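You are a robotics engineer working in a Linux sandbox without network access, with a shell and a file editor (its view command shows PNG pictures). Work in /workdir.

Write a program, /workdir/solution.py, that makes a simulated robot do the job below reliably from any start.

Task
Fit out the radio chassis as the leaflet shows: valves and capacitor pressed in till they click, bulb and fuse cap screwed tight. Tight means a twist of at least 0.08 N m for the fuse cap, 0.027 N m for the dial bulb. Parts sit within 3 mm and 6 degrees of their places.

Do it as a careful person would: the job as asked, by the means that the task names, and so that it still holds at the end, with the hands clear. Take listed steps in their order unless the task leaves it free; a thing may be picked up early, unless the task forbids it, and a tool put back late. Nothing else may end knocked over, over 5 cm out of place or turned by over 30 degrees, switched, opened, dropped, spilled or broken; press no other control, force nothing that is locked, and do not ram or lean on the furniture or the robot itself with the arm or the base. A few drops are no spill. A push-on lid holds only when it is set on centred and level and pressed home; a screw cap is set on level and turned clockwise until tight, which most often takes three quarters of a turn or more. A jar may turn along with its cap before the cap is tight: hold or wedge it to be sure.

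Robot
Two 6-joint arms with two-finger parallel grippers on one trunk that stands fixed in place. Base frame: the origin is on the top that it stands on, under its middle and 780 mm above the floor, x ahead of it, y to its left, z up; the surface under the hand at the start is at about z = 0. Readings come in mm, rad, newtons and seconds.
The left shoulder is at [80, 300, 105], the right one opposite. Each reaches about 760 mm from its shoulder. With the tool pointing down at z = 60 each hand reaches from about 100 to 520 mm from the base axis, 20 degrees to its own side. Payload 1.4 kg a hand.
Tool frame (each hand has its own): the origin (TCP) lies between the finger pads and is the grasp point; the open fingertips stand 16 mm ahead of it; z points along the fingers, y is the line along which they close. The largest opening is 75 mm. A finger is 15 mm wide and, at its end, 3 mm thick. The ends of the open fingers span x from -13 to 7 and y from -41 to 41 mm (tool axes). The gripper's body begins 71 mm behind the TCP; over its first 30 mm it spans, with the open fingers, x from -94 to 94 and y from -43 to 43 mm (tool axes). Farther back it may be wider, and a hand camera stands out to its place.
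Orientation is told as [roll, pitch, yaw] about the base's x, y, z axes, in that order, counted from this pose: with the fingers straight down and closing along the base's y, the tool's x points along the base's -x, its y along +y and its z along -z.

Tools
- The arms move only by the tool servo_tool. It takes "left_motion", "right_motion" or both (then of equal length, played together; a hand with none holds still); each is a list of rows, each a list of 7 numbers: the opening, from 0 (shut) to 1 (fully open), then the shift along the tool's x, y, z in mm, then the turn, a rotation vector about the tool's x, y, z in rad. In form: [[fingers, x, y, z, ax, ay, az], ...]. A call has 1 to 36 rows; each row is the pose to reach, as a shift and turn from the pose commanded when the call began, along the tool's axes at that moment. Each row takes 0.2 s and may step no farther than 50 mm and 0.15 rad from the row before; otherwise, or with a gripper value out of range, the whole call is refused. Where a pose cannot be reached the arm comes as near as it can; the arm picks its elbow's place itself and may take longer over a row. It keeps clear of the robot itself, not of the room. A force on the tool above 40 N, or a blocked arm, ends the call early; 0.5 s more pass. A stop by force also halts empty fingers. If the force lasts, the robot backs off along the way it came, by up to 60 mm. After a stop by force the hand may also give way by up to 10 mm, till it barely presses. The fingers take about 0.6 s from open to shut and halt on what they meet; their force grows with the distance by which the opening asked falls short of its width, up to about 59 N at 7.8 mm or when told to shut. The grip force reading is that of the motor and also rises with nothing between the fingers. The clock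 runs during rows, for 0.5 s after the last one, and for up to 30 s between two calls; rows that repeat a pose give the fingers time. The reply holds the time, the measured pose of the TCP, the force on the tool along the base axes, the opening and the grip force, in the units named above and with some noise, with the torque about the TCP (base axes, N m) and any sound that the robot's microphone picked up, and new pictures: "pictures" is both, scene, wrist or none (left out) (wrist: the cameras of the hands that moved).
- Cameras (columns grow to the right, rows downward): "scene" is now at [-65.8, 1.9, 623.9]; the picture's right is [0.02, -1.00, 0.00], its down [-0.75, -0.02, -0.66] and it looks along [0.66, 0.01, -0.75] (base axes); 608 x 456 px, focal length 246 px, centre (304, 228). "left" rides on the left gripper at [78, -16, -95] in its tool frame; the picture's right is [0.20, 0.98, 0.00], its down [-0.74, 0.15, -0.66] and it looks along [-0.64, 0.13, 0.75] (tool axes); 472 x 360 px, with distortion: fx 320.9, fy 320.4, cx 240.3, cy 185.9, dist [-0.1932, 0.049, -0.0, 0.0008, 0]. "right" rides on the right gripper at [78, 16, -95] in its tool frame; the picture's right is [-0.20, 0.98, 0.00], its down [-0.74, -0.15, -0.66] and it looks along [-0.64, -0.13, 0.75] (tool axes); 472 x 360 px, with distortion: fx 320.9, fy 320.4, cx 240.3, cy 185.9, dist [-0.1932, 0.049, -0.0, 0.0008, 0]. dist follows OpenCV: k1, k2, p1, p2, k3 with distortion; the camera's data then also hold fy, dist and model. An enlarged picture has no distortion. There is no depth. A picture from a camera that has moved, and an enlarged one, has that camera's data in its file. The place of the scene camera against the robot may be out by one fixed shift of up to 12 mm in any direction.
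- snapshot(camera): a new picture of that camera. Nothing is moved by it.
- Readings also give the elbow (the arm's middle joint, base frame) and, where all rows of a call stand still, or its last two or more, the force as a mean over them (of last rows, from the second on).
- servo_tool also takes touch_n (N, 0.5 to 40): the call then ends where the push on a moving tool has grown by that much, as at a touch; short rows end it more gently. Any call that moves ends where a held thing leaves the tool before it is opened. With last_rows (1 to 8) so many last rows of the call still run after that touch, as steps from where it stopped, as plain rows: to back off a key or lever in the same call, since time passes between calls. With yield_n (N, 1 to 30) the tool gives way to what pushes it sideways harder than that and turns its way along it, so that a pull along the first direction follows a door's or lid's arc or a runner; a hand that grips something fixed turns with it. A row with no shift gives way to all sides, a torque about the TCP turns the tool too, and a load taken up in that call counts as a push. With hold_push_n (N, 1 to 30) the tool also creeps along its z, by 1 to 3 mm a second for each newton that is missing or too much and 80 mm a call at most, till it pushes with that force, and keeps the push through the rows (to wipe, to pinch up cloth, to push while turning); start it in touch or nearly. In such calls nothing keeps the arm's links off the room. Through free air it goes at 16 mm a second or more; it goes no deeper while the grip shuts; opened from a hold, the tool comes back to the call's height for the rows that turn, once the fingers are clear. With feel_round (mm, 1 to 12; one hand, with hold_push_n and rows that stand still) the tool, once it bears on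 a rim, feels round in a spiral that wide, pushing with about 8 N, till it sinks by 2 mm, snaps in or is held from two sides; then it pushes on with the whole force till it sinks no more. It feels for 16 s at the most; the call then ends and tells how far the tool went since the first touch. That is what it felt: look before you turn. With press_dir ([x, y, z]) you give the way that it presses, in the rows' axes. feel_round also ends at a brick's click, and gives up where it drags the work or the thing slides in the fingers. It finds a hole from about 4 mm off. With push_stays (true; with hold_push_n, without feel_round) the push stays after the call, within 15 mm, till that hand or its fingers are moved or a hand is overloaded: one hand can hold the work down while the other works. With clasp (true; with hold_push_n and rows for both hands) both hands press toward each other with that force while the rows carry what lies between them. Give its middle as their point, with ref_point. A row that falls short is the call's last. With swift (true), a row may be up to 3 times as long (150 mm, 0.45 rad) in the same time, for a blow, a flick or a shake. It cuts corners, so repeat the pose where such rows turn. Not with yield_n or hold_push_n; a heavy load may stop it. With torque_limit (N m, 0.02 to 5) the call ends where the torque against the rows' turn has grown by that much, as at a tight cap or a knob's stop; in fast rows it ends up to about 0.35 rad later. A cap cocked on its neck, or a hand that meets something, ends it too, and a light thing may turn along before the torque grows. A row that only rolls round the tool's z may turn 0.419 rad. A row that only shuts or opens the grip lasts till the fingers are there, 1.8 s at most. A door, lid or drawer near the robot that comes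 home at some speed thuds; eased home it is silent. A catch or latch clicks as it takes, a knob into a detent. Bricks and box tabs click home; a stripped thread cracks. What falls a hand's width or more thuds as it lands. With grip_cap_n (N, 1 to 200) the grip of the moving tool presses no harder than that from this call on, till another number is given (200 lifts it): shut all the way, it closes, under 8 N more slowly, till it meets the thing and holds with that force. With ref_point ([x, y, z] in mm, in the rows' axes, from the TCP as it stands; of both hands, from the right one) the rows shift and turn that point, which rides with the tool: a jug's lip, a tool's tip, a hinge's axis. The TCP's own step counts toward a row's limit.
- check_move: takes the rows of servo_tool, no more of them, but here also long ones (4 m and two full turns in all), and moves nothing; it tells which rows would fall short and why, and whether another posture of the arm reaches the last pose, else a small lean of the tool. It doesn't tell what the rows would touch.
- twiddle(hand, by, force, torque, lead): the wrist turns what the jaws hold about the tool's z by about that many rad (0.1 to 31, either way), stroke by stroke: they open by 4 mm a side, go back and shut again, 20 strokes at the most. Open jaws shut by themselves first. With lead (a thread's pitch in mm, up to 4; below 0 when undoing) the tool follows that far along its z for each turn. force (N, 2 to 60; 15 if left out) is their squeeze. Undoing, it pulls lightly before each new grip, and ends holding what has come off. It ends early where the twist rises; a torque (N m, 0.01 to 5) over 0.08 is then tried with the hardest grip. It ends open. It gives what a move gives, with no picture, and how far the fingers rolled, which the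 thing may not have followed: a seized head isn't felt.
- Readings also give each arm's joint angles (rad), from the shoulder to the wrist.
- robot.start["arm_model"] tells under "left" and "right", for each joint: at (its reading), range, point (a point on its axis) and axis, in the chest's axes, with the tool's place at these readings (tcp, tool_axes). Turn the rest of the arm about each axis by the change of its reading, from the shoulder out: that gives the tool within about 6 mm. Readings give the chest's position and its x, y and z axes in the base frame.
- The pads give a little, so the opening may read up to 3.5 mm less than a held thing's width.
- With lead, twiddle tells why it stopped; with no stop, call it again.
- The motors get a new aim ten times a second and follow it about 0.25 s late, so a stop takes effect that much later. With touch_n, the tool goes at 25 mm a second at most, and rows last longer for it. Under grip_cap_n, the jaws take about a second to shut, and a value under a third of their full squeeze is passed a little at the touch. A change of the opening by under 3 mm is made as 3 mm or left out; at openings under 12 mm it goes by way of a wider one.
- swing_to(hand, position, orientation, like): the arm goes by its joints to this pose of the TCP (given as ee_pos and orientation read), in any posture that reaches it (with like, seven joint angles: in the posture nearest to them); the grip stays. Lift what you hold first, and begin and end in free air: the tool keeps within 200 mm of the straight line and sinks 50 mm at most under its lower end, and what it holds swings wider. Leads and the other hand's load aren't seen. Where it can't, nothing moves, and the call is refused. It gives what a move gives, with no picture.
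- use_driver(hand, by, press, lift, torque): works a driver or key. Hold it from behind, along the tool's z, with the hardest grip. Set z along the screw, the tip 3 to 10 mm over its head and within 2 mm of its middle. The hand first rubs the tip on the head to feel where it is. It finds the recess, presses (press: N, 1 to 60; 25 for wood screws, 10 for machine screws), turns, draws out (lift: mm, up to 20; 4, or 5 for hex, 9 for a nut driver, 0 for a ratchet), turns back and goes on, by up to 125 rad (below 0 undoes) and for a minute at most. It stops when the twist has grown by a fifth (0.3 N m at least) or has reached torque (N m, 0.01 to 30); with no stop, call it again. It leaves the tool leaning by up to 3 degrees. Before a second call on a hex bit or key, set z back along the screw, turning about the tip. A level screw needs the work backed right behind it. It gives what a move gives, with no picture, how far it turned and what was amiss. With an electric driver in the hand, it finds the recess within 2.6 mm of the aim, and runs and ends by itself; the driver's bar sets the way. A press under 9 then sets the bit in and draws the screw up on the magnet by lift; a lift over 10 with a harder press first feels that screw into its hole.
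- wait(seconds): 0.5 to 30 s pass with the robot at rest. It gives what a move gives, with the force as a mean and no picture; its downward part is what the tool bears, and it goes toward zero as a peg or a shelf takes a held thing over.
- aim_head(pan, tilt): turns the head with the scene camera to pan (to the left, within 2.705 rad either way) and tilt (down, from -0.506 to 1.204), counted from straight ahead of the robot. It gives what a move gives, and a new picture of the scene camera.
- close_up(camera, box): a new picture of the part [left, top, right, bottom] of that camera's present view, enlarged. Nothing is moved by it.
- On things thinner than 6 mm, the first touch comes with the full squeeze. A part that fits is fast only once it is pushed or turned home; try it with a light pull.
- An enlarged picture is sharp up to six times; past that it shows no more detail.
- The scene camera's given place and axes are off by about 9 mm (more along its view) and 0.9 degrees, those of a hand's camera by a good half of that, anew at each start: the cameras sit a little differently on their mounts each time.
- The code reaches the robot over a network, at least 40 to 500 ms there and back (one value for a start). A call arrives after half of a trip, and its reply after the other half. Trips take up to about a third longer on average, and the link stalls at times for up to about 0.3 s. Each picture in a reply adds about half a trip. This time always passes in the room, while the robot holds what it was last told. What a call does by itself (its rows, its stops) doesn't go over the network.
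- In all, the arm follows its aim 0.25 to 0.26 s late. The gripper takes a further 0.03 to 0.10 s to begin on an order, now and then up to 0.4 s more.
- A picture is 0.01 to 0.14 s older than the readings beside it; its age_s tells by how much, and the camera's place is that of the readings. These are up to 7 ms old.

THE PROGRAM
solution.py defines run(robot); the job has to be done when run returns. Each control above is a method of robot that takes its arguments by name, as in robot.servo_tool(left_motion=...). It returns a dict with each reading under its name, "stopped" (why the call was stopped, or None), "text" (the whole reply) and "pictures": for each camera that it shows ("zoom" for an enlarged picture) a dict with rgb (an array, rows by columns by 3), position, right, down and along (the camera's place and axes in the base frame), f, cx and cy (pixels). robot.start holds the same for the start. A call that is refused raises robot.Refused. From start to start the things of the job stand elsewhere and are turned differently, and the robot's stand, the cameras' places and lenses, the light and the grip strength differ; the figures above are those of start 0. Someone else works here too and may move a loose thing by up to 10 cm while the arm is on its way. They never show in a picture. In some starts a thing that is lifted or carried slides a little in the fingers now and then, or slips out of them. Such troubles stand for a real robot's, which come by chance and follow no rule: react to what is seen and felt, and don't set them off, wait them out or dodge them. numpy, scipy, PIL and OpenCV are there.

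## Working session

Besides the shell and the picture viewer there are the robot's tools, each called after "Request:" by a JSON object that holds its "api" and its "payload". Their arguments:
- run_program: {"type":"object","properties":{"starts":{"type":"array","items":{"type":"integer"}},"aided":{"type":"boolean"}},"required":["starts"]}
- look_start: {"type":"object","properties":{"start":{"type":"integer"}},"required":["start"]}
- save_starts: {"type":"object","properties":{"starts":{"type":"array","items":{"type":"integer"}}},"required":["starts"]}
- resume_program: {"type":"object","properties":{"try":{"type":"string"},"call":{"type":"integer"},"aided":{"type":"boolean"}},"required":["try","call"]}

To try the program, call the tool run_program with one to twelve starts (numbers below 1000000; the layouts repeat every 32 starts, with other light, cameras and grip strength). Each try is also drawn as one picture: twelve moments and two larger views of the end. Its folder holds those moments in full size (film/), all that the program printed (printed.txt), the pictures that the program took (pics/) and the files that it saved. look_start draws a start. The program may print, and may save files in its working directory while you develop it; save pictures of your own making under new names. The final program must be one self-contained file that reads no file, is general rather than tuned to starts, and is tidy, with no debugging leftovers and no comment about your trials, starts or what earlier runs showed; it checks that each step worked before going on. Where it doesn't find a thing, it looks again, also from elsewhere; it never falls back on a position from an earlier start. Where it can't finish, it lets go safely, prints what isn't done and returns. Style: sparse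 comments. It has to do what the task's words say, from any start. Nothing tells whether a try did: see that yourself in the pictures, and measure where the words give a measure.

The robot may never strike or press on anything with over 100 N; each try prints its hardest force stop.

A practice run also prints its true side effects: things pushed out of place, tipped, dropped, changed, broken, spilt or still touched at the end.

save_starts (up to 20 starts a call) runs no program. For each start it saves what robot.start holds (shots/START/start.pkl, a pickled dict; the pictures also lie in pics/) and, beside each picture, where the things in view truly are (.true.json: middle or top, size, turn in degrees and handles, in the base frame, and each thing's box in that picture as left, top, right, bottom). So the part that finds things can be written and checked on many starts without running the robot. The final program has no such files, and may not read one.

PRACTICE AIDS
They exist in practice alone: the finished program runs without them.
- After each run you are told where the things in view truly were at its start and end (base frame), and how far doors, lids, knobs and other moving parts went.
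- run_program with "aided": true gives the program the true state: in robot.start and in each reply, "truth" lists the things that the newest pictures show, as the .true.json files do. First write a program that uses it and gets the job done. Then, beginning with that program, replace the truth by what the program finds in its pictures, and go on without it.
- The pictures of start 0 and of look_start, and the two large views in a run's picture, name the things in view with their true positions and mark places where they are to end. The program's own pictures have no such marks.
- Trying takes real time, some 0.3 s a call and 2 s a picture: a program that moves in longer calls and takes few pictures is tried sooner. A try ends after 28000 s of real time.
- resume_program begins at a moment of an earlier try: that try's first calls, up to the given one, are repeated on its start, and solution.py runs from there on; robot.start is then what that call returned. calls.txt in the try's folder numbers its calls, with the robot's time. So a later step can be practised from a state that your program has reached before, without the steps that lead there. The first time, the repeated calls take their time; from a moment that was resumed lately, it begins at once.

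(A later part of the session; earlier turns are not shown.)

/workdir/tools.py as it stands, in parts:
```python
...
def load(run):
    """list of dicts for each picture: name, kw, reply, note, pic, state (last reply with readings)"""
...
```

```bash
cd /workdir && cat > t24.py <<'EOF'
import sys,pickle,numpy as np
np.set_printoptions(precision=2,suppress=True,linewidth=250)
log=pickle.load(open('runs/026_start128/log.pkl','rb'))
for i in [731,732,733,734,735,777,778,779,780,781,823,824,825]:
    name,kw,r,_=log[i]
    if name!='servo_tool': print(i,name); continue
    h='left' if 'left_motion' in kw else 'right'
    print(i,h,len(kw[h+'_motion']),r[h+'_ee_pos'],r[h+'_joint angles'],r[h+'_contact_force'],r['stopped'], [l for l in r['text'].splitlines() if 'reach' in l or 'short' in l])
print(log[0][2].get('arm_model',{}).get('right',{}).get('range'))
EOF
./py t24.py; cat src/plan.py
```

```text
731 right 13 [340.9, 4.7, 224.8] [0.89, 0.25, 0.0, 1.199, 1.19, 1.932, 0.904] [-2.3, -3.1, -1.4] None []
732 right 12 [199.1, 236.6, 63.4] [1.405, 0.955, 0.0, 0.717, 1.136, 2.108, 1.299] [-0.5, -9.3, -1.3] None []
733 close_up
734 right 5 [199.8, 236.8, 54.4] [1.393, 0.939, 0.0, 0.778, 1.086, 2.072, 1.299] [0.0, 8.3, 5.3] None ['right hand out of reach, approached as far as the arm can: row 3 (row 3: the arm would meet the other arm; short by 13.0 mm and 0.0 rad)']
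735 right 13 [376.4, -49.9, 246.9] [0.735, 0.215, 0.0, 1.161, 1.225, 1.916, 0.784] [-0.8, -0.5, -3.4] None []
777 right 14 [424.0, -53.9, 235.3] [0.635, 0.202, 0.0, 1.285, 0.972, 1.85, 0.712] [0.6, 2.0, 3.3] None []
778 right 14 [197.2, 217.6, 58.8] [1.386, 0.627, 0.0, 1.368, 0.621, 2.054, 1.302] [-0.9, -6.5, -0.4] None []
779 close_up
780 right 5 [215.0, 234.7, 28.2] [1.351, 0.744, 0.0, 1.29, 0.579, 2.023, 1.271] [-2.4, -7.9, 0.5] None []
781 right 5 [215.1, 234.7, 28.3] [1.351, 0.744, 0.0, 1.29, 0.579, 2.023, 1.271] [-2.6, -8.3, 1.5] None ["right hand out of reach, approached as far as the arm can: row 2 (row 2: the arm would meet the robot's body; short by 4.0 mm and 0.0 rad)"]
823 close_up
824 right 18 [427.0, -136.9, 296.8] [0.511, 0.105, 0.0, 1.171, 1.166, 2.007, 0.958] [1.4, 0.5, 2.8] None []
825 right 17 [237.7, 209.6, 55.0] [1.381, 0.853, 0.0, 0.977, 0.988, 2.297, 1.356] [2.7, -4.3, 1.4] None ['right hand out of reach, approached as far as the arm can: row 16 (row 16: the arm would meet the other arm; short by 20.0 mm and 0.087 rad)']
[[-2.58309, 3.01942], [-1.53589, 2.05949], [0.0, 0.0], [0.03491, 3.05433], [-1.53589, 1.53589], [0.03491, 3.10669], [-2.05949, 2.05949]]


# ---------------------------------------------------------------- planning

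class Part:
    def __init__(self, kind, T):
        self.kind, self.T, self.socket, self.home, self.level = kind, T, None, False, 3
        self.origin, self.likeness, self.ends_known = self.middle, None, not kind.spot

    @property
    def middle(self):
        return (self.T @ self.kind.middle)[:3, 3]


def route(arm, goal, solids, held=None):
    """Joint angles to pass on the way to the goal."""
    solids = solids + FLOORS
    start, opening = arm.q, max(arm.opening, 0 if held else arm.grip * FULL)
    ends = arm.gaps(np.array([start, goal]), opening, solids, held, 16)
    tips = arm.tool_at(np.array([start, goal]))[:, :3, 3]
    weights, known = np.array([1, 1.5, 1, 0.5, 0.3, 0.2]), {}

    def free(a, b, slope):
        key = (a.tobytes(), b.tobytes(), slope)
        if key not in known:
            q = np.linspace(a, b, int(np.abs((b - a) * [1, 1, 1, 0.7, 0.5, 0.3]).max() / 0.025) + 2)
            away = np.linalg.norm(arm.tool_at(q)[:, None, :3, 3] - tips, axis=-1)
            need = np.minimum(15, (np.minimum(ends, 4) - 1.5 + slope * away).min(1))
            known[key] = np.all(arm.gaps(q, opening, solids, held, 16) >= need)
        return known[key]

    def raised(q, up, back):
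        return np.clip(q + [0, -up - 0.75 * back, back, 0, 0, 0], arm.lo + 0.1, arm.hi - 0.1) if up or back else q

    def length(path):
        return np.linalg.norm(np.diff(path, axis=0) * weights, axis=1).sum()

    lifts = [(0, 0), (0.08, 0), (0.18, 0), (0.3, 0), (0.45, 0), (0.15, 0.25), (0.35, 0.35), (0.6, 0.5), (0.1, -0.25), (0.2, -0.5)]
    for path in sorted(([start, raised(start, *a), raised(goal, *b), goal] for a in lifts for b in lifts), key=length):
        if all(free(path[k], path[k + 1], 0.15) for k in (0, 2, 1)):
            return path[1:]
    rng, trees = np.random.default_rng(0), [[[start]], [[goal]]]
    for k in range(600):
        aim = rng.normal((start, goal)[k % 2], 0.3 / weights ** 0.5) if k % 4 < 2 else rng.uniform(arm.lo, arm.hi)
        tree, other = trees[k % 2], trees[1 - k % 2]
        branch = min(tree, key=lambda b: length([b[-1], aim]))
        q = branch[-1] + (np.clip(aim, arm.lo + 0.1, arm.hi - 0.1) - branch[-1]) * rng.uniform(0.1, 0.6)
        if free(branch[-1], q, 0.05):
            tree.append(branch + [q])
            back = min(other, key=lambda b: length([b[-1], q]))
            if free(q, back[-1], 0.05):
                return (tree[-1] + back[::-1])[::1 - 2 * (k % 2)][1:]
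    raise Trouble('no way for the %s arm' % arm.hand)


def floor_at(x, y):
    on_board = (np.abs(x) < BOARD_BOX[1][0]) & (np.abs(y) < BOARD_BOX[1][1])
    return np.where((np.abs(x) < BODY[1][0]) & (np.abs(y) < BODY[1][1]), PLATE, np.where(on_board, BOARD, 0))


def resting(kind, x, y, yaw, tilt):
    """The part's pose with its middle over this spot, just touching the floor."""
    T = about(2, yaw) @ about(1, tilt) @ inv(kind.middle)
    return shift([x, y, floor_at(x, y) - apply(T, kind.block.points)[:, 2].min()]) @ T


def alike(kind, A, B, distance, angle):
    return np.linalg.norm(((A - B) @ kind.middle)[:3, 3]) < distance and angle_between(A[:3, 2], B[:3, 2]) < angle


def aligned(kind, T, like):
    """The pose T, turned about the part's axis to be as near as may be to the other."""
    R = T[:3, :3].T @ like[:3, :3]
    spin = np.arctan2(R[1, 0] - R[0, 1], R[0, 0] + R[1, 1])
    return T @ about(2, np.round(spin / (np.pi / 2)) * np.pi / 2 if kind.square else spin)


def hold_of(height, tilt, depth):
    """The part's pose in the hand: gripped at this height, the tool tilted off its axis, so far toward the tips."""
    return shift([0, 0, depth]) @ about(1, np.pi + np.radians(tilt)) @ shift([0, 0, -height])


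def pinched(kind, hold):
    """The hold once the fingers have centred the part between them."""
    height = apply(inv(hold), [0, 0, 6])[2]
    level = about(1, np.arctan2(hold[0, 2], hold[2, 2]))
    return aligned(kind, shift(apply(hold, height * UP) * [1, 0, 1]) @ level @ shift(-height * UP), hold)


def grip_width(kind, hold):
    return kind.width(apply(inv(hold), [0, 0, 6])[2])


def cost_of(arm, stations, solids):
    """For alternatives that each pass the stations (tool poses, opening), how awkward they are."""
    angles = [arm.joints_for(T) for T, _ in stations]
    room = np.min([arm.room(q) for q in angles], 0)
    cost = np.where(room > 0.04, 2 * np.maximum(0, 1 - room / 0.3) ** 2 + 0.25 * np.abs(angles[0][:, 4:]).sum(1), np.inf)
    gap = np.full(len(cost), 12.0)
    for q, (_, opening) in zip(angles, stations):
        ok = np.isfinite(cost) & (gap > 0)
        if ok.any():
            gap[ok] = np.minimum(gap[ok], arm.gaps(q[ok], opening, solids, floors=FLOORS))
    return np.where(gap > 0, cost + 5 * (1 - gap / 12) ** 2, np.inf)


def sight_cost(arm, tools, targets, solids):
    """What it costs that something stands between the hand's camera and the target."""
    way = unit((tools @ arm.lens)[:, :3, 3] - targets)
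    line = targets[:, None] + np.arange(30, 100, 12)[:, None] * way[:, None]
    return 0.5 * np.minimum(6 - clearance([(line, np.zeros(6))], solids, 6), 12)


def reach_costs(arm, kind, places, holds, solids, rise=30, taking=True):
    """For each place of the part and each hold, the cost and the tool pose of the best way round to stand."""
    upright = abs(places[0][2, 2]) > 0.8
    spins = np.arange(0, 6.28, np.pi / (2 if kind.square else 12 if upright else 18))
    if kind.square and taking and not upright:
        spins = (spins[:, None] + [-0.3, -0.15, 0, 0.15, 0.3]).ravel()
    tools = np.array(places)[:, None, None] @ about(2, spins) @ inv(np.array(holds))[:, None]
    cost = np.full(tools.shape[:3], np.inf)
    widths = np.ceil([grip_width(kind, hold) for hold in holds])
    for width in set(widths):
        chosen = (tools[..., 2, 2] < -0.2) & (np.abs(tools[..., 2, 1]) < 0.6) & (widths == width)[:, None]
        T, free, back = tools[chosen], width + (10 if taking else 7), 50 if taking else 30
        if len(T):
            stations = [(T @ shift([0, 0, -share * back]), free) for share in (0, 0.5, 1)] + [(shift(rise * UP) @ T, width)]
            cost[chosen] = (12 if kind.square else 5) * np.abs(T[:, 2, 1]) + cost_of(arm, stations, solids)
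    ok = np.isfinite(cost)
    if ok.any() and floor_at(*places[0][:2, 3]) == PLATE:
        cost[ok] += sight_cost(arm, tools[ok], (np.array(places) @ kind.middle)[np.nonzero(ok)[0], :3, 3], solids)
    return cost.min(2), np.take_along_axis(tools, cost.argmin(2)[..., None, None, None], 2)[:, :, 0]


class Move:
    """One carry: the arm takes the part with the tool at pick, and brings it within so many carries of its seat."""

    def __init__(self, cost, arm, hold, pick, level):
        self.cost, self.arm, self.hold, self.pick, self.level = cost, arm, hold, pick, level


class Plan:
    """The way of one part to its seat: laid anew, stood up and set in, as far as these are needed."""

    HOP = 2.5

    def __init__(self, arms, part, seat, solids):
        self.arms, self.part, self.kind, self.seat, self.solids = arms, part, part.kind, seat, solids
        self.stages = {}

    def holds(self, tilts, heights, depths):
        """Holds with their drawbacks."""
        chosen = [(h, t, d) for t in tilts for h in heights for d in depths]
        drawbacks = [0.4 * list(heights).index(h) + 0.15 * (d - 6) + (0.04 * abs(t - 18) if abs(t) < 45 else 0) for h, t, d in chosen]
        return np.array([hold_of(*c) for c in chosen]), np.array(drawbacks)

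    def spots(self, room, count):
        xy = [(x, y) for x in np.arange(-270, -139, 32) for y in np.arange(-330, 331, 33)]
        xy += [(x, s * y) for x in (-70, -25, 20, 65) for y in (225, 275, 325) for s in (1, -1)]
        P = np.array([[x, y, floor_at(x, y) + 10] for x, y in xy], np.float32)
        gap = np.min([solid.distance(P) for solid in self.solids], 0)
        gap = np.minimum(gap, np.abs((np.abs(P[:, :2]) - BOARD_BOX[1][:2]).max(1)) + 18)
        cost = np.linalg.norm(P - self.part.origin, axis=1) / 200 + np.hypot(P[:, 0] + 170, P[:, 1]) / 100 - np.minimum(gap, 110) / 30
        chosen = []
        for k in np.argsort(cost):
            if gap[k] > room and len(chosen) < count and all(np.hypot(*np.subtract(xy[k], c)) > 40 for c in chosen):
                chosen.append(xy[k])
        return chosen

    def stage(self, level):
        """The poses that are so many carries from the seat (3: any to get rid of it), and what the rest costs from each."""
        kind = self.kind
        if level == 0:
            return [self.seat], np.zeros(1)
        if level not in self.stages:
            if level == 1:
                spots = PLATE_SPOTS if kind.length < 40 else self.spots(40, 16)
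                poses = [resting(kind, x, y, yaw, 0) for x, y in spots for yaw in ((0, 0.5, 1) if kind.square else (0,))]
                holds, drawbacks = self.holds([10, 20, 30, 40], kind.grips, [6])
            else:
                poses = [resting(kind, x, y, yaw, np.pi / 2 + slant) for x, y in self.spots(kind.length / 2 + 25, 6)
                         for yaw in np.arange(0, 6.28, np.pi / 4) for slant in ([0] if level == 2 else [0, -0.5, 0.5, -1, 1])]
                holds, drawbacks = self.holds([-48, 55, 62, 70], kind.grips[:1], [9 if kind.radius > 10 else 13])
            poses = [T for T in poses if not alike(kind, T, self.part.T, 20, 0.4)]
            last = level == 3 or (level == 1 and self.seat is None)
            rest = np.array([8 * abs(T[2, 2]) * (level == 3) if last else np.inf for T in poses])
            for arm in self.arms if poses and np.isinf(rest).all() else []:
                onward = self.puts(arm, holds, level - 1)[0].min(0, initial=np.inf) + drawbacks
                ok = np.isfinite(onward)
                if ok.any():
                    rest = np.minimum(rest, (reach_costs(arm, kind, poses, holds[ok], self.solids)[0] + onward[ok]).min(1) + self.HOP)
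            keep = np.flatnonzero(np.isfinite(rest))
            self.stages[level] = [poses[k] for k in keep], rest[keep]
        return self.stages[level]

    def puts(self, arm, holds, level):
        """For each pose of that stage and each hold, the cost from there on and the tool's pose."""
        poses, rest = self.stage(level)
        if not poses:
            return np.zeros((0, len(holds))), None
        cost, tools = reach_costs(arm, self.kind, poses, holds, self.solids, 30 if level else self.kind.rise, False)
        return cost + rest[:, None], tools

    def best_put(self, arm, hold, levels):
        """Where to take the part as it now sits in the hand: the stage, the part's pose and the tool's."""
        for level in levels:
            cost, tools = self.puts(arm, [hold], level)
            if np.isfinite(cost).any():
                return level, self.stage(level)[0][cost.argmin()], tools[cost.argmin(), 0]
        raise Trouble('no place to set the %s down' % self.kind.name)

    def first_move(self, enough):
        """The best first carry; one that leads farther from the seat than `enough` only if there is no other."""
        kind, best, T = self.kind, None, self.part.T
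        tilts = np.r_[-125, -110, -100:-75:10, -70, -62, -55, -48, -40:45:10, 48, 55, 62, 70, 80:105:10, 110, 125]
        heights = kind.grips + ([kind.length / 2] if abs(T[2, 2]) < 0.8 and kind.width(kind.length / 2) > 2 * kind.radius - 0.5 else [])
        depths = [6] if abs(T[2, 2]) > 0.8 and kind.length > 40 else [6, 9, 11.5, 13]
        holds, drawbacks = self.holds(tilts, heights, depths)
        each = len(heights) * len(depths)
        picks = [[a[0] for a in reach_costs(arm, kind, [T], holds, self.solids)] for arm in self.arms]
        for level, fitting in enumerate([(tilts >= 0) & (tilts <= 40), np.abs(tilts) <= 80, np.abs(tilts) > 45]):
            if (level == 0 and (self.seat is None or T[2, 2] < 0.8)) or (best and (best.cost < 5 + 3 * level or level > enough)):
                continue
            for arm, (taking, tools) in zip(self.arms, picks):
                taking = np.where(np.repeat(fitting, each), taking + drawbacks, np.inf)
                order = np.argsort(taking, kind='stable')
                order = [k for k in order if np.isfinite(taking[k])]
                if level:
                    order = [k for i, k in enumerate(order) if sum(j // each == k // each for j in order[:i]) < 3 - level]
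                if order:
                    cost = self.puts(arm, holds[order], level)[0].min(0, initial=np.inf) + taking[order]
                    if cost.min() < (best.cost if best else np.inf):
                        k = order[cost.argmin()]
                        best = Move(cost.min(), arm, holds[k], tools[k], level)
        return best
```

```bash
cd /workdir && cat src/job.py src/main.py
```

```text
# ---------------------------------------------------------------- the job

STEPS = [(BULB, 'bulb'), (FUSE, 'fuse'), (CAP, 'fuse'), (LARGE, 'large valve'), (CAPACITOR, 'capacitor'), (RED, 'red valve')]
STEPS += [(kind, socket) for kind in (SMALL, CAN) for socket in ('left', 'middle', 'right')]
STEPS += [(COPPER, 'copper coil'), (SILVER, 'silver coil')]
CLICKING = [LARGE, CAPACITOR, RED, SMALL]
# the foot's height when set on the thread and when tight, and the squeeze and twist to screw with
THREADS = {BULB: (5.5, -0.5, 22, 0.06), CAP: (16.5, 10.5, 30, 0.16)}
PITCH = 2.0
# how a part may sit in the fingers, and how it may slide there, in the tool's axes
PLAY, SLIDE = np.array([1.5, 0.8, 1.5, 0.012, 0.03, 0.012]), np.array([6, 0.3, 6, 0.005, 0.15, 0.005])
# how a part may stand in its socket, and how it may be off when sunk too little or when knocked
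SEATED, RAISED, KNOCKED = [0.7, 0.7, 3, 0.02, 0.02, 0.02], [0.5, 0.5, 5, 0.02, 0.02, 0.01], [6, 6, 5, 0.25, 0.25, 0.1]


class Seat:
    """Where a part is to end."""

    def __init__(self, kind, name):
        self.kind, self.name, self.effort = kind, name, 0
        self.tries, self.clicked, self.drift = 0, False, np.zeros(3)
        self.T = shift([*SOCKETS[name][:2], PLATE + 0.7])
        self.mouth = SOCKETS[name][4] - 0.7
        self.rest, self.home = THREADS.get(kind, (0, 0))[:2]

    def at(self, height):
        return shift(height * UP) @ self.T

    def offset(self, T):
        return T[:3, 3] - self.T[:3, 3]

    def holds(self, T):
        return alike(self.kind, T, self.at(self.home), 2.6, 0.09)

    def takes(self, T):
        """Whether a part that stands so can be pressed or screwed home."""
        return alike(self.kind, T, self.at(self.home + 3), 5.5, 0.15)

    def wedges(self, T):
        """Whether a part that stands so would take the chassis along if it were lifted."""
        (x, y, z), start = self.offset(T), self.mouth if self.kind is FUSE else self.rest
        return self.kind in (FUSE, *THREADS) and z < start - 2 and np.hypot(x, y) < 4 and T[2, 2] > 0.95


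class Hands(Bench):
    """Taking parts up, measuring them in the fingers and setting them down."""

    def confirm(self, arm, part):
        """Looks at the part from close by, and tells whether it is as it was thought to be."""
        kind, before, cover = part.kind, part.T, self.cover(part)
        view = arm.look_at(kind.frame(before, 10))
        if share_seen(kind, before, view, cover) < 0.4:
            self.note('hidden', kind.name)
            return True
        spread = leeway(kind, before) + [0, 0, 2.5 if floor_at(*before[:2, 3]) == PLATE else 0.7, 0.005, 0.005, 0]
        fit = refind(kind, before, view, spread, spread * [2, 2, 1, 1, 1, 1], cover)
        if not kind.spot and kind is not FUSE:
            other = refind(kind, flipped(kind, fit.T), view, spread, spread * [2, 2, 1, 1, 1, 1], cover)
            self.note('flip', other.evidence - fit.evidence)
            fit = other if other.evidence > fit.evidence + 0.04 * fit.count else fit
        self.note('confirm', kind.name, fit.score, fit.count, 'moved', ((fit.T - before) @ kind.middle)[:3, 3], np.degrees(angle_between(fit.T[:3, 2], before[:3, 2])), draw=(view, kind, fit.T))
        if fit.score < 0.45:
            self.forget(part)
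            raise Trouble('the %s is not where it was' % kind.name)
        part.T = fit.T
        if kind.spot and (T := right_way(kind, fit.T, view, cover)) is not None:
            self.note('ends', 'as thought' if alike(kind, T, fit.T, 6, 0.15) else 'TURNED OVER')
            part.T, part.ends_known = T, True
        return alike(kind, part.T, before, 6, 0.15)

    def tell_ends(self, part):
        """Looks along a lying part, to see which end is which."""
        for arm in sorted(self.arms, key=lambda arm: -arm.side * part.middle[1]):
            for way in (220, -220):
                tool = None if part.ends_known else self.vantage(arm, part.middle, way * part.T[:3, 2] + 180 * UP)
                if tool is not None:
                    self.park(self.arms[arm.side > 0])
                    self.go(arm, tool)
                    self.confirm(arm, part)
        part.ends_known = True

    def take(self, part, move):
        arm, kind, planned = move.arm, part.kind, part.T
        width = grip_width(kind, move.hold)
        self.park(self.arms[arm.side > 0])
        arm.grip = min(1, (width + 11) / FULL)
        self.go(arm, move.pick @ shift([0, 0, -50]))
        if not self.confirm(arm, part):
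            return False
        pick = part.T @ inv(planned) @ move.pick
        arm.glide(pick @ shift([0, 0, -40]), pick @ shift([0, 0, -10]))
        arm.glide(pick, step=5)
        self.note('at', arm.T[:3, 3] - pick[:3, 3], arm=arm)
        arm.open_to(0, 1, grip_cap_n=kind.squeeze)
        if not -5 < arm.opening - width < 3:
            self.note('missed', width, arm=arm)
            self.forget(part)
            self.withdraw(arm, width + 11)
            raise Trouble('the fingers missed the %s' % kind.name)
        arm.load, arm.hold, arm.clicked, part.likeness = part, pinched(kind, inv(arm.T) @ part.T), False, None
        return True

    def lift(self, arm):
        x, y, z = arm.held[:3, 3]
        height = max(30, PLATE + arm.load.kind.rise - z) if floor_at(x, y) == PLATE else 30
        arm.glide(shift(height * UP) @ arm.T)

    def measure_hold(self, arm, view=None):
        """Measures how the load sits in the fingers, and tells whether it could be made out."""
        part, kind = arm.load, arm.load.kind
        if not arm.laden:
            raise Trouble('the %s has left the fingers' % kind.name)
        view = view or arm.look_at(kind.frame(arm.held, 8))
        tool = view.T @ inv(arm.lens)
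        if share_seen(kind, tool @ arm.hold, view, self.cover(part)) < 0.08:
            self.note('hidden in hand', kind.name)
            return True
        for stray, least in ((SLIDE, 0.52), (2.5 * SLIDE, 0.42)):
            fit = refind(kind, tool @ pinched(kind, arm.hold), view, PLAY, stray, self.cover(part), tool[:3, :3])
            self.note('hold', fit.score, fit.count, 'slid', (inv(tool) @ fit.T - arm.hold)[:3, 3], np.degrees(angle_between(fit.T[:3, 2], (tool @ arm.hold)[:3, 2])), arm=arm, draw=(view, kind, fit.T))
            if fit.score > least:
                arm.hold = inv(tool) @ fit.T
                return True
        return False

    def sight(self, arm, points, free=False):
        """Measures the hand against the chassis; gives a close view of the points."""
        wide, close = arm.look(), arm.look_at(points)
        bodies, given, found = self.bodies(arm.load) + ([(arm.load.kind.block, arm.held)] if arm.load else []), wide.T, []
        for start, coarse, spread in [(given, [], (3, 0.01)), (inv(arm.nudge) @ given, [6, 4, 3], (6, 0.02))]:
            wide.T = start
            found.append((locate([wide, close], coarse + [2, 1.5, 1, 0.5], spread, bodies), wide.T))
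            if found[0][0].score > 0.65:
                break
        fit, wide.T = max(found, key=lambda entry: entry[0].score)
        close.T = wide.T
        self.note('sight', fit.score, fit.count, (wide.T @ inv(arm.lens) - arm.T)[:3, 3], 'tries', len(found))
        if fit.score < 0.4:
            raise Trouble('the %s hand cannot make out the chassis' % arm.hand)
        if free and fit.score > 0.55:
            arm.add_sighting(wide, fit.information)
        tool = wide.T @ inv(arm.lens)
        arm.nudge = tool @ inv(arm.T) @ arm.nudge
        close.covers = hand_covers(tool, arm.opening)
        return close

    def withdraw(self, arm, opening, part=None):
        """Opens the fingers and draws them straight back."""
        arm.open_to(opening, 3)
        tools = arm.T @ shift(np.outer([30, 40, 50], -UP))
        q = arm.joints_for(tools)
        clear = (arm.room(q) > 0.02) & (arm.gaps(q, opening, self.solids(part)) > 0)
        arm.glide(tools[max(0, clear.cumprod().sum() - 1)], step=10)

    def let_go(self, arm):
        part, arm.load = arm.load, None
        self.withdraw(arm, grip_width(part.kind, arm.hold) + 8, part)

    @staticmethod
    def tool_for(arm, T):
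        """The tool's pose that gives its load the pose T."""
        return aligned(arm.load.kind, T, arm.held) @ inv(arm.hold)

    def bring(self, arm, plan, levels):
        """Takes the load to over the best place for it as it sits in the fingers; gives that place."""
        part = arm.load
        for _ in range(4):
            hold = arm.hold
            part.level, goal, put = plan.best_put(arm, hold, levels)
            self.go(arm, shift((30 if part.level else part.kind.rise) * UP) @ put)
            self.measure_hold(arm)
            if alike(part.kind, hold, arm.hold, 3, 0.08):
                break
        return goal

    def set_down(self, arm, goal):
        part = arm.load
        arm.glide(self.tool_for(arm, shift(12 * UP) @ goal))
        arm.glide(self.tool_for(arm, shift(3 * UP) @ goal), step=4)
        arm.push(1.5, 5)
        self.note('down', (arm.held - goal)[:3, 3], arm.held[:3, 2], arm=arm)
        part.T = shift(((arm.held - goal) @ part.kind.middle)[:3, 3] * [1, 1, 0]) @ goal
        self.let_go(arm)
        if 0.1 < abs(goal[2, 2]) < 0.95:
            self.forget(part)
            raise Trouble('the %s had to be set down at a slant' % part.kind.name)

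    def free_hands(self):
        """Sets down what a hand still holds, unless it stands in its socket; forgets where a part is that has left it."""
        for arm in self.arms:
            part = arm.load
            if part and arm.laden and (part.kind is CAN or not part.socket):
                part.socket = None
                self.lift(arm)
                self.set_down(arm, self.bring(arm, Plan(self.arms, part, None, self.solids(part)), [1, 2, 3]))
                part.level = 3
            elif part or arm.grip == 0:
                if part:
                    part.T, part.level, arm.load = arm.held, 3, None
                    if floor_at(*part.T[:2, 3]) < PLATE or part.T[2, 3] > PLATE + 20:
                        self.forget(part)
                self.withdraw(arm, arm.opening + 9, part)

    def lower_loads(self):
        """Lowers what a hand still holds onto whatever is below it, and lets go."""
        for arm in self.arms:
            if arm.load:
                for _ in range(5 if arm.laden else 0):
                    arm.push(2, 25)
                self.let_go(arm)


class Job(Hands):
    def __init__(self, robot):
        super().__init__(robot)
        self.seats = [Seat(*step) for step in STEPS]
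        self.setbacks = (Trouble, robot.Refused, ValueError)

    def part_in(self, seat):
        return next((part for part in self.parts if part.kind is seat.kind and part.socket == seat.name), None)

    def undone(self):
        return [seat for seat in self.seats if not (self.part_in(seat) and self.part_in(seat).home)]

    def fit_out(self):
        """Takes the steps in their order, and goes back to one whose part has come loose."""
        chores, seat = [self.survey, self.check_table], self.seats[0]
        while seat.effort < 40:
            try:
                while chores:
                    chores.pop(0)()
                if not self.undone():
                    return
                seat = self.undone()[0]
                seat.effort += 1
                if self.advance(seat):
                    self.note('DONE', seat.kind.name, seat.name)
                    seat.tries, chores = 0, [self.check_table, self.inspect]
            except self.setbacks as trouble:
                self.note('TROUBLE', trouble)
                print('Setback with the %s: %s' % (seat.kind.name, trouble))
                seat.effort += 4
                chores = [self.free_hands, self.survey, self.check_table]
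                plugged = [part for part in self.parts if part.socket and part.kind in CLICKING]
                if isinstance(trouble, Loosened) and plugged:
                    plugged[np.argmin([np.linalg.norm(part.middle - trouble.place) for part in plugged])].home = False
        raise Trouble('the %s does not get home' % seat.kind.name)

    def inspect(self):
        """Looks from close by at each fitted part that the scene camera should show in its place and does not."""
        view = self.scene(corners([-80, -165, PLATE], [80, 165, 150]))
        locate([view], [2, 1, 0.5], (3, 0.005), self.bodies())
        uppermost = {seat.name: (seat, part) for seat in self.seats if (part := self.part_in(seat))}
        for seat, part in uppermost.values():
            if part.home and part.kind not in THREADS and share_seen(part.kind, part.T, view, self.cover(part)) > 0.4:
                fit = fit_part(part.kind, part.T, [view], SEATED, [2, 1.5, 1, 0.5], self.cover(part))
                self.note('inspect', part.kind.name, part.socket, fit.score, fit.count, ((fit.T - part.T) @ part.kind.middle)[:3, 3], angle_between(fit.T[:3, 2], part.T[:3, 2]))
                if fit.score < 0.45:
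                    self.look_over(part, seat)

    def look_over(self, part, seat):
        arm = self.arms[int(part.middle[1] < self.stand[1, 3])]
        tool = self.vantage(arm, part.middle, [-110, 40 * arm.side, 200])
        part.home = False
        if tool is not None:
            self.go(arm, tool)
            self.examine(arm, part, seat)
            part.home = seat.holds(part.T)
            self.park(arm)

    def stand_down(self):
        for chore in (self.free_hands, self.lower_loads, self.park):
            try:
                chore()
            except self.setbacks as trouble:
                print('Setback in standing down: %s' % trouble)

    def advance(self, seat):
        """Makes one carry, or one try at getting home what stands in the socket; tells whether the step is done."""
        part = self.part_in(seat)
        if part and not seat.wedges(part.T) and (seat.tries > 1 or not seat.takes(part.T)):
            self.note('NOT HOME')
            part.socket = None
        elif part and part.kind in THREADS:
            part.home = self.screw(part, seat)
            seat.tries += 1
            return part.home
        for part in self.loose():
            if part.kind is seat.kind and not part.ends_known and abs(part.T[2, 2]) < 0.8:
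                self.tell_ends(part)
        plan, move = self.choose(seat)
        arm, part = move.arm, plan.part
        self.note('move', part.kind.name, arm.hand, 'level', move.level, 'cost %.1f tilt %.0f' % (move.cost, np.degrees(np.arctan2(-move.hold[0, 2], -move.hold[2, 2]))), 'for', seat.name)
        if not self.take(part, move):
            return False
        if not part.socket:
            self.lift(arm)
            self.measure_hold(arm)
            goal = self.bring(arm, plan, range(move.level, 4))
            if part.level:
                self.set_down(arm, goal)
                part.level = 3 if plan.seat is None else part.level
                return False
            self.enter(arm, seat)
        part.socket, seat.tries = seat.name, seat.tries + 1
        part.home = self.insert(arm, seat)
        return part.home

    def choose(self, seat):
        """The next carry: of a part for this seat, or of one that is in its way."""
        parts = [part for part in self.parts if part.kind is seat.kind and part.socket in (None, seat.name)]
        if not parts:
            raise Trouble('no %s was found' % seat.kind.name)
        parts, goal = [part for part in parts if part.level < 3] or parts, seat.at(seat.rest)
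        for give in (0, 6, 12):
            self.clutter[0].give = give
            plans = [Plan(self.arms, part, goal, self.solids(part)) for part in parts]
            options = [(plan, move) for plan in plans if (move := plan.first_move(plan.part.level - 1))]
            if options:
                return min(options, key=lambda option: option[1].cost)
            for part in parts:
                others = [other for other in self.loose() if other is not part]
                others = sorted(others, key=lambda other: np.linalg.norm(other.middle - part.middle))[:4]
                for group in [[other] for other in others] + [others]:
                    if Plan(self.arms, part, goal, self.solids(part, *group)).first_move(2):
                        for other in group:
                            plan = Plan(self.arms, other, None, self.solids(other))
                            if move := plan.first_move(1):
                                return plan, move
        raise Trouble('the %s cannot be got at' % seat.kind.name)

    def foot_over(self, arm, seat, free=False):
        """Measures how the load's foot stands against its seat."""
        points = np.vstack([seat.kind.frame(arm.held, 6), apply(seat.at(seat.mouth), corners([-22, -22, -8], [22, 22, 0]))])
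        if not self.measure_hold(arm, self.sight(arm, points, free)):
            raise Trouble('the %s cannot be made out in the fingers' % seat.kind.name)
        self.note('FOOT', seat.offset(arm.held), arm.held[:2, 2], self.true(seat))
        return seat.offset(arm.held)

    def enter(self, arm, seat):
        """Gets the load's foot into the socket's mouth."""
        seat.tries, seat.clicked, seat.drift = 0, False, np.zeros(3)
        self.foot_over(arm, seat, True)
        if seat.kind in (CAP, CAN):
            arm.glide(self.tool_for(arm, seat.at(seat.rest + seat.kind.rise - 4)), step=5)
        for _ in range(6):
            arm.glide(self.tool_for(arm, seat.at(seat.mouth + 9)), step=8)
            self.foot_over(arm, seat, True)
            arm.glide(self.tool_for(arm, seat.at(seat.mouth + 4.5)), step=3)
            arm.glide(self.tool_for(arm, seat.at(seat.mouth + 2)), step=3)
            if self.slip_over(arm, seat) if seat.kind is CAN else self.feel_in(arm, seat):
                return
            arm.glide(shift(8 * UP) @ arm.T, step=4)
        raise Trouble('the %s does not go into its socket' % seat.kind.name)

    def slip_over(self, arm, seat):
        arm.sway(arm.held[:3, 3], seat.offset(arm.held) - seat.mouth * UP + seat.drift)
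        foot = self.foot_over(arm, seat)
        seat.drift = np.clip(seat.drift + foot * [0.6, 0.6, 0], -3, 3)
        return foot[2] < seat.mouth - 1

    def feel_in(self, arm, seat):
        foot = seat.offset(arm.held) - arm.inward
        arm.push(2, 3)
        if seat.offset(arm.held)[2] < seat.mouth - 4 and self.foot_over(arm, seat)[2] < seat.mouth - 2.2:
            return True
        for width in (3, 3.5, 4.5):
            arm.stir(-foot, width, 2, 32)
            foot = self.foot_over(arm, seat)
            if foot[2] < seat.mouth - 2.2 or (seat.kind is CAP and width > 3 and np.hypot(*foot[:2]) < 2):
                return True
            if np.hypot(*foot[:2]) > 6 or arm.held[2, 2] < 0.997:
                break
        return False

    def sink(self, arm, seat):
        """Works the load down its socket."""
        if seat.kind is FUSE:
            for force in (7, 11, 15, 19, 23):
                if seat.offset(arm.held)[2] > -0.8:
                    arm.wriggle(seat.at(seat.mouth)[:3, 3], force)
                    self.note('sink', force, seat.offset(arm.held), arm=arm)
        elif seat.kind not in THREADS:
            for force in (4, 8, 12):
                arm.stir([0, 0, 0], 2.5, force, 14)
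                self.note('sink', force, seat.offset(arm.held), arm=arm)
                if self.foot_over(arm, seat)[2] < (4 if seat.kind in CLICKING else 1.5):
                    break

    def press(self, arm):
        """Presses down harder and harder, till a click."""
        for force in (18, 24, 30):
            if not arm.clicked:
                arm.push(force, 6)
                self.note('press', force, arm=arm)

    def insert(self, arm, seat):
        """Takes the load down its socket and lets go; tells whether it is home."""
        part, kind = arm.load, seat.kind
        self.sink(arm, seat)
        height = seat.rest if kind in THREADS else max(seat.offset(arm.held)[2], 0)
        if kind in CLICKING:
            self.press(arm)
        arm.push(1, 8)
        part.T = seat.at(0 if arm.clicked else height)
        seat.clicked |= arm.clicked
        self.let_go(arm)
        self.examine(arm, part, seat)
        return seat.holds(part.T) and (seat.clicked if kind in CLICKING else kind not in THREADS and seat.offset(part.T)[2] < 1.5)

    def examine(self, arm, part, seat):
        """Measures how the part stands in its socket."""
        kind, T = part.kind, seat.at(seat.offset(part.T)[2])
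        view = self.sight(arm, kind.frame(T, 12), True)
        fit = refind(kind, T, view, SEATED, RAISED, self.cover(part))
        if fit.score < 0.55:
            fit = refind(kind, fit.T, view, SEATED, KNOCKED, self.cover(part))
        self.note('EXAMINE', fit.score, fit.count, seat.offset(fit.T), fit.T[:2, 2], self.true(seat), draw=(view, kind, fit.T))
        if fit.score < 0.45:
            self.forget(part)
            raise Trouble('the %s did not stay in its socket' % kind.name)
        part.T = fit.T

    def sweep(self, part, seat):
        """The arm and the tool's poses, 5 degrees apart and clockwise, for the best stroke."""
        kind, best, left = part.kind, (np.inf,), seat.offset(part.T)[2] - seat.home
        turned = seat.at(seat.offset(part.T)[2] + 0.5) @ about(2, -np.radians(np.arange(0, 360, 5)))
        for arm in self.arms:
            for tilt in (0, 10, 20, 30):
                tools = turned @ inv(hold_of(kind.grips[0], tilt, 6))
                cost = cost_of(arm, [(shift(-depth * UP) @ tools, 2 * kind.radius + 9) for depth in (0, left)], self.solids(part))
                for count in (25, 19, 13, 9):
                    windows = (np.arange(72)[:, None] + np.arange(count)) % 72
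                    worst = cost[windows].max(1) + 60 / count + 0.02 * tilt
                    if worst.min() < best[0]:
                        best = (worst.min(), arm, tools[windows[worst.argmin()]])
        if np.isinf(best[0]):
            raise Trouble('there is no room to turn the %s' % kind.name)
        return best[1:]

    def screw(self, part, seat):
        """Turns the part clockwise, stroke by stroke, till twice in a row the twist stops the hand."""
        kind, width = part.kind, 2 * part.kind.radius
        (arm, tools), (squeeze, twist) = self.sweep(part, seat), THREADS[kind][2:]
        self.park(self.arms[arm.side > 0])
        arm.grip = (width + 9) / FULL
        self.go(arm, tools[0] @ shift([0, 0, -35]))
        self.sight(arm, kind.frame(part.T, 15), True)
        arm.glide(tools[0], step=8)
        turned, stops, height = 0.0, 0, seat.offset(part.T)[2]
        while stops < 2 and turned < 28:
            lower = shift(-min(PITCH * turned / (2 * np.pi), height - seat.home) * UP)
            part.T = lower @ seat.at(height)
            arm.glide(lower @ tools[0])
            arm.open_to(0, 1, grip_cap_n=squeeze)
            if abs(arm.opening - width + 1) > 3:
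                break
            T = arm.T
            turns = [seat.at(-min(k, 3)) @ about(2, -np.radians(5 * k)) @ inv(seat.T) @ T for k in range(1, len(tools))]
            stopped = arm.trace(T, turns, torque_limit=twist)['stopped']
            angle = -twist_of(arm.T @ inv(T))[5]
            turned += max(angle, 0.2)
            stops = 0 if 'torque' not in (stopped or '') else stops + 1 if angle < 0.45 else 1
            self.note('stroke', np.degrees(angle), 'dz', (arm.T - T)[2, 3], self.true(seat) if stopped else '', arm=arm)
            arm.open_to(width + 9, 1)
            arm.follow(arm.joints_for(lower @ tools[np.clip(round(np.degrees(angle) / 5), 0, len(tools) - 1)::-1]), step=20)
        self.withdraw(arm, width + 9, part)
        self.examine(arm, part, seat)
        return stops == 2 and seat.holds(part.T)


def run(robot):
    job = Job(robot)
    try:
        job.set_up()
        job.fit_out()
    except job.setbacks as trouble:
        print('Giving up: %s' % trouble)
    finally:
        job.stand_down()
        for seat in job.undone():
            print('Not done: %s into the socket "%s"' % (seat.kind.name, seat.name))
    if not job.undone():
        print('All %d parts are fitted.' % len(job.seats))
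```

```bash
cd /workdir && cat src/bench.py src/look.py
```

```text
# ---------------------------------------------------------------- the robot at its table

# x, y, z, azimuth, lean and roll of the left tool for looks at the chassis
SIGHTING_POSES = [(-70, 90, 210, -0.6, 0.4, 0), (-100, 30, 180, 0, 0.3, 0), (-40, 120, 180, -1.2, 0.3, 0),
                  (-220, 110, 170, -0.4, 0.05, 0), (-210, -60, 170, -0.3, 0.3, 0.8), (-60, 260, 190, -1.4, 0.3, 0),
                  (-40, 90, 185, -0.6, 0.3, 0.9), (-60, 40, 180, -0.6, 0.35, -0.9), (-60, 30, 170, -0.6, 0.65, 0)]
# spots of the table's left half, each with the side from which the hand's camera looks at it
SURVEY = [(-160, 70, 0, 120), (-160, 250, -60, -100), (-150, 430, 0, -100), (-20, 440, -40, 120), (-10, 260, -40, 140),
          (110, 260, -60, 120), (120, 420, -150, -130), (110, 460, -100, 90)]


class Bench:
    """The arms and cameras, and what is known of the things on the table."""

    def __init__(self, robot):
        self.robot = robot
        self.arms = [Arm(robot, 'left'), Arm(robot, 'right')]
        self.parts, self.lost, self.clutter = [], [], []
        self.stand = self.eye = np.eye(4)
        self.head = None
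        self.surveys = 0

    @property
    def neck(self):
        return Solid(self.stand @ shift([0, 0, 300]), [48, 300])

    def solids(self, *skip):
        return FIXTURES + self.clutter + [self.neck] + [p.kind.solid(p.T) for p in self.parts if p not in skip]

    def bodies(self, *skip):
        return [(p.kind.block, p.T) for p in self.parts if p not in skip]

    def cover(self, part):
        return FURNITURE + self.bodies(part) + (COLLARS if part.kind not in (CAP, CAN) else [])

    def loose(self):
        return [part for part in self.parts if not part.socket]

    def forget(self, part):
        self.parts.remove(part)
        self.lost.append(part)

    def scene(self, points):
        pic = self.head
        box = box_round(apply(inv(self.eye), points), pic['f'], (pic['cx'], pic['cy']), pic['rgb'].shape[1::-1])
        view = View(self.robot.close_up(camera='scene', box=box)['pictures']['zoom'])
        view.T = self.eye
        view.covers = [cover for arm in self.arms for cover in hand_covers(arm.T, arm.opening)]
        return view

    def go(self, arm, T):
        other = self.arms[arm.side > 0]
        arm.nudge = np.eye(4)
        path = route(arm, arm.joints_for(T), self.solids(arm.load) + other.solids(), arm.load and (arm.load.kind, arm.hold))
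        arm.follow(path)

    def park(self, *arms):
        for arm in arms or self.arms:
            if np.linalg.norm(arm.T[:3, 3] - arm.rest[:3, 3]) > 40:
                self.go(arm, arm.rest)

    def set_up(self):
        for arm in self.arms:
            arm.follow(arm.joints_for(np.array([pose(heading(0, 0.4), [380, arm.side * 300, 220]), arm.rest])))
        self.find_chassis()
        for arm in self.arms:
            arm.stand = self.stand
        for arm in self.arms:
            self.calibrate(arm)
            self.park(arm)

    def find_chassis(self):
        for pan, tilt in [(0.0, 0.9), (0.0, 0.8), (0.2, 0.9), (-0.2, 0.9)]:
            self.head = self.robot.aim_head(pan=pan, tilt=tilt)['pictures']['scene']
            given = self.eye = camera_pose(self.head)
            view = self.scene(corners([260, -340, 0], [520, 340, 100]))
            seek_chassis(view)
            if locate([view], [5, 4, 3, 2, 1], (15, 0.05)).score > 0.5:
                self.eye = view.T
                self.sight_head((15, 0.05))
                self.stand = shift(self.eye[:3, 3]) @ about(2, twist_of(self.eye @ inv(given))[5]) @ shift(-given[:3, 3])
                self.stand[2, 3] = 0
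                return
        raise Trouble('the chassis was not found')

    def sight_head(self, spread):
        views = [self.scene(corners([-80, y - 85, 54], [80, y + 85, 64])) for y in (-85, 85)]
        locate(views, [2, 1, 0.5, 0.5], spread, self.bodies())
        self.eye = views[0].T

    def calibrate(self, arm):
        views, s = [], arm.side
        for x, y, z, azimuth, lean, roll in SIGHTING_POSES:
            q = arm.joints_for(pose(heading(s * azimuth, lean, s * roll), [x, s * y + 0.3 * self.stand[1, 3], z]))
            if arm.room(q) < 0.03:
                continue
            arm.follow([q])
            view = arm.look()
            if len(views) < 5:
                turn_onto_chassis(view, 0.05 if views else 0.2)
                view.covers = hand_covers(view.T @ inv(arm.lens), arm.opening)
            fit = locate([view], [5, 4, 3, 2, 1.5, 1, 0.6], (15, 0.05))
            self.note('sight', arm.hand, round(fit.score, 2), fit.count, twist_of(inv(view.tool @ arm.lens) @ view.T)[:3])
            if fit.score > 0.5:
                arm.add_sighting(view, fit.information)
                views.append(view)
        if len(views) < 3:
            raise Trouble('the %s hand could not see the chassis' % arm.hand)
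        lens, views = arm.lens, views[-3:] + [arm.look((60, 90, 420, 340))]
        fit = Fit([(view, finger_edges(arm.opening)) for view in views], lambda x: [inv(lens @ shifted(x))] * len(views),
                  lambda x: x / np.repeat([3, 0.008], 3), np.zeros(6), [2, 1.5, 1, 0.6, 0.4])
        arm.finger_sighting = (inv(lens @ shifted(fit.x)), whitener(fit.information, 0.15, 0.001))
        arm.calibrate()

    def vantage(self, arm, spot, offset):
        """The tool's pose that has the spot in plain view, from as near as may be to that offset."""
        steps = np.array([[x, y, z] for x in (-120, -60, 0, 60) for y in (-60, 0, 60) for z in (-50, 0, 50)])
        sight = turn_to([0, -0.27, 1], UP) @ inv(arm.lens)
        rolls = about(2, np.arange(24) * np.pi / 12)
        tools = np.vstack([shift(spot + way) @ turn_to(UP, -way) @ rolls @ sight for way in offset + steps])
        cost = cost_of(arm, [(tools, FULL)], self.solids() + [box_solid([-900, -900, 0], [900, 900, 135])])
        cost += np.repeat(np.linalg.norm(steps, axis=1) / 30, 24) + 0.4 * np.abs(arm.joints_for(tools) - arm.q).sum(1)
        return tools[cost.argmin()] if np.isfinite(cost.min()) else None

    def overview(self, places=()):
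        self.park()
        views = [self.scene(corners([-250, 0, 0], [200, side * 480, 60])) for side in (1, -1)]
        views += [self.scene(corners([x - 140, y - 140, 0], [x + 140, y + 140, 60])) for x, y, _ in places]
        locate(views, [3, 2, 1], (4, 0.006), self.bodies(), landmarks)
        return prepared(views)

    def hand_views(self, arm, places):
        """Views of the arm's half of the table and of these places, from other sides each time."""
        views, arm.grip = [], 1.0
        extra = [(x + dx, arm.side * y, 50 - dx, 60) for x, y, _ in places for dx in (-60, 60) if arm.side * y > -120]
        for x, y, dx, dy in SURVEY + extra:
            offset = apply(about(2, 0.7 * (self.surveys % 3 - 3 * (self.surveys % 3 > 1))), [dx, arm.side * dy, 300])
            tool = self.vantage(arm, np.array([x, arm.side * y, 20.0]), offset)
            if tool is not None:
                self.go(arm, tool)
                views.append(arm.look())
                locate(views[-1:], [3, 2, 1], (2, 0.005), self.bodies(), landmarks)
        self.park(arm)
        return prepared(views)

    def survey(self):
        """Finds the loose parts and whatever else stands on the table; looks again while a part is missing."""
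        places = []
        for _ in range(3):
            views = self.overview(places) + self.hand_views(self.arms[0], places) + self.hand_views(self.arms[1], places)
            self.surveys += 1
            known = self.parts
            self.parts = search(views, known, search_area(places), BULK + [self.neck] + [arm.plinth for arm in self.arms])
            self.clutter = [Clutter(views, np.array([arm.foot[:2, 3] for arm in self.arms]))]
            kinds = [part.kind for part in self.parts]
            self.lost = [part for part in self.lost + known if kinds.count(part.kind) < KIT.count(part.kind)
                         and all(np.linalg.norm(part.middle - found.middle) > 15 for found in self.parts)]
            if len(kinds) == len(KIT):
                break
            places = [part.middle for part in self.lost[-3:]]
            self.note('INCOMPLETE', len(self.parts), places)
        self.note('survey', len(self.parts), '; '.join('%s %.2f %s %s' % (p.kind.name, getattr(p, 'merit', 9), p.middle.round(), p.T[:3, 2].round(1)) for p in self.loose()), keep=dict(parts=[(p.kind.name, p.T, p.socket) for p in self.parts], heights=self.clutter[0].heights))

    def check_table(self):
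        """Surveys anew if a loose part no longer looks as it did."""
        views = self.overview()
        for view in views:
            for part in self.parts:
                if part.socket:
                    blank(view, part.kind.block, part.T, 1)
        for part in self.loose():
            stencil, before = Stencil.of(part.kind), part.likeness
            part.likeness = stencil.score(part.T[None], views)[0] if stencil.match(part.T[None], views)[2][0] > 0.5 else None
            if before and part.likeness and part.likeness < before - 0.15:
                self.note('changed', part.kind.name, before, part.likeness)
                self.forget(part)
                self.survey()
                return self.check_table()


# ---------------------------------------------------------------- fitting what is known to pictures

def visible(view, contour, T, bodies=()):
    """The contour without what the hands and these bodies hide."""
    def rest(eye, step):
        P, tangent = contour(eye, step)
        keep = ~hidden(apply(T, P), view.T[:3, 3], list(view.covers) + list(bodies), 0.5)
        return P[keep], tangent[keep]
    return rest


def share_seen(kind, T, view, bodies):
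    eye = apply(inv(T), view.T[:3, 3])
    return len(visible(view, kind.contour, T, bodies)(eye, 2.0)[0]) / len(kind.contour(eye, 2.0)[0])


def seek_chassis(view):
    """Tries places of the chassis all over the table, and sets the view's place by the best."""
    spots = np.array([[x, y, 0] for x in np.arange(320.0, 461, 5) for y in np.arange(-170.0, 171, 5)])
    P, tangent = chassis_edges(view.T[:3, 3] - spots.mean(0), 12)
    best = (-np.inf, np.eye(4))
    for turn in about(2, np.arange(-0.3, 0.31, 0.03)):
        uv, ahead = (view.project(apply(turn, points) + spots[:, None]) for points in (P, P + 0.1 * tangent))
        score = view.edge_support(uv, ahead - uv, 2).mean(1)
        if score.max() > best[0]:
            best = (score.max(), shift(spots[score.argmax()]) @ turn)
    view.T, view.covers = inv(best[1]) @ view.T, []


def turn_onto_chassis(view, span):
    """Turns the view to where the chassis' edges fit best."""
    P, tangent = chassis_edges(view.T[:3, 3], 6)
    P, tangent = apply(inv(view.T), P), tangent @ view.T[:3, :3]
    keep = view.shows(view.pixels(P), -30) & (P[:, 2] > 20)
    P, tangent = P[keep], tangent[keep]
    angles, rolls = np.arange(-span, span + 1e-6, 0.013), round(span / 0.06)
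    best = (-np.inf, np.eye(3))
    for roll in np.arange(-rolls, rolls + 1) * 0.035:
        for pitch in angles:
            turns = Rot.from_rotvec([[pitch, yaw, roll] for yaw in angles]).as_matrix()
            uv, ahead = view.pixels(P @ turns), view.pixels((P + 0.1 * tangent) @ turns)
            score = ((view.edge_support(uv, ahead - uv, 2) - 0.4) * view.shows(uv)).sum(1)
            if score.max() > best[0]:
                best = (score.max(), turns[score.argmax()])
    view.T = view.T @ pose(best[1], [0, 0, 0])


def locate(views, widths, spread, bodies=(), marks=chassis_edges):
    """Sets the place of views from one camera by the chassis in them."""
    T = views[0].T
    fit = Fit([(view, visible(view, marks, np.eye(4), bodies)) for view in views],
              lambda x: [inv(T @ shifted(x))] * len(views), lambda x: x / np.repeat(spread, 3), np.zeros(6), widths, 3.0)
    for view in views:
        view.T = T @ shifted(fit.x)
    return fit


def displaced(kind, T, x, frame):
    """The part's pose after shifts and turns about its middle, along the frame's axes."""
    middle = T @ kind.middle
    poses = shift(middle[:3, 3] + x[..., :3] @ frame.T)
    poses[..., :3, :3] = rot(x[..., 3:] @ frame.T) @ middle[:3, :3]
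    return poses @ inv(kind.middle)


def fit_part(kind, T, views, spread, widths, bodies=(), frame=np.eye(3)):
    """Fits the part near the pose T; spread holds the likely shifts and turns along the frame's axes."""
    backs, axis = np.array([inv(view.T) for view in views]), T[:3, 2] @ frame
    fit = Fit([(view, visible(view, kind.contour, T, bodies)) for view in views], lambda x: backs @ displaced(kind, T, x, frame),
              lambda x: np.r_[x / spread, 0 if kind.square else 1e3 * x[3:] @ axis], np.zeros(6), widths, 1.5)
    fit.T = displaced(kind, T, fit.x, frame)
    fit.evidence = fit.count * (fit.score - 0.5)
    return fit


def refind(kind, T, view, spread, stray, bodies=(), frame=np.eye(3)):
    """Like fit_part, but also tries whether the part has strayed farther."""
    P, tangent = visible(view, kind.contour, T, bodies)(apply(inv(T), view.T[:3, 3]), 2.0)
    x = np.random.default_rng(0).normal(size=(600, 6)) * stray * np.linspace(0.1, 1.2, 600)[:, None]
    poses = np.array([aligned(kind, S, T) if not kind.square else S for S in displaced(kind, T, x, frame)])
    uv, ahead = view.project(apply(poses, P)), view.project(apply(poses, P + 0.1 * tangent))
    reach = max(2, 1.2 * view.f / np.linalg.norm((T @ kind.middle - view.T)[:3, 3]))
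    support = (view.edge_support(uv, ahead - uv, reach) * view.shows(uv)).sum(1)
    near, *others = (fit_part(kind, S, [view], spread, [2, 1.5, 1, 0.5], bodies, frame) for S in [T, *poses[np.argsort(-support)[:3]]])
    far = max(others, key=lambda fit: fit.score)
    return far if far.score > near.score + 0.05 else near
```

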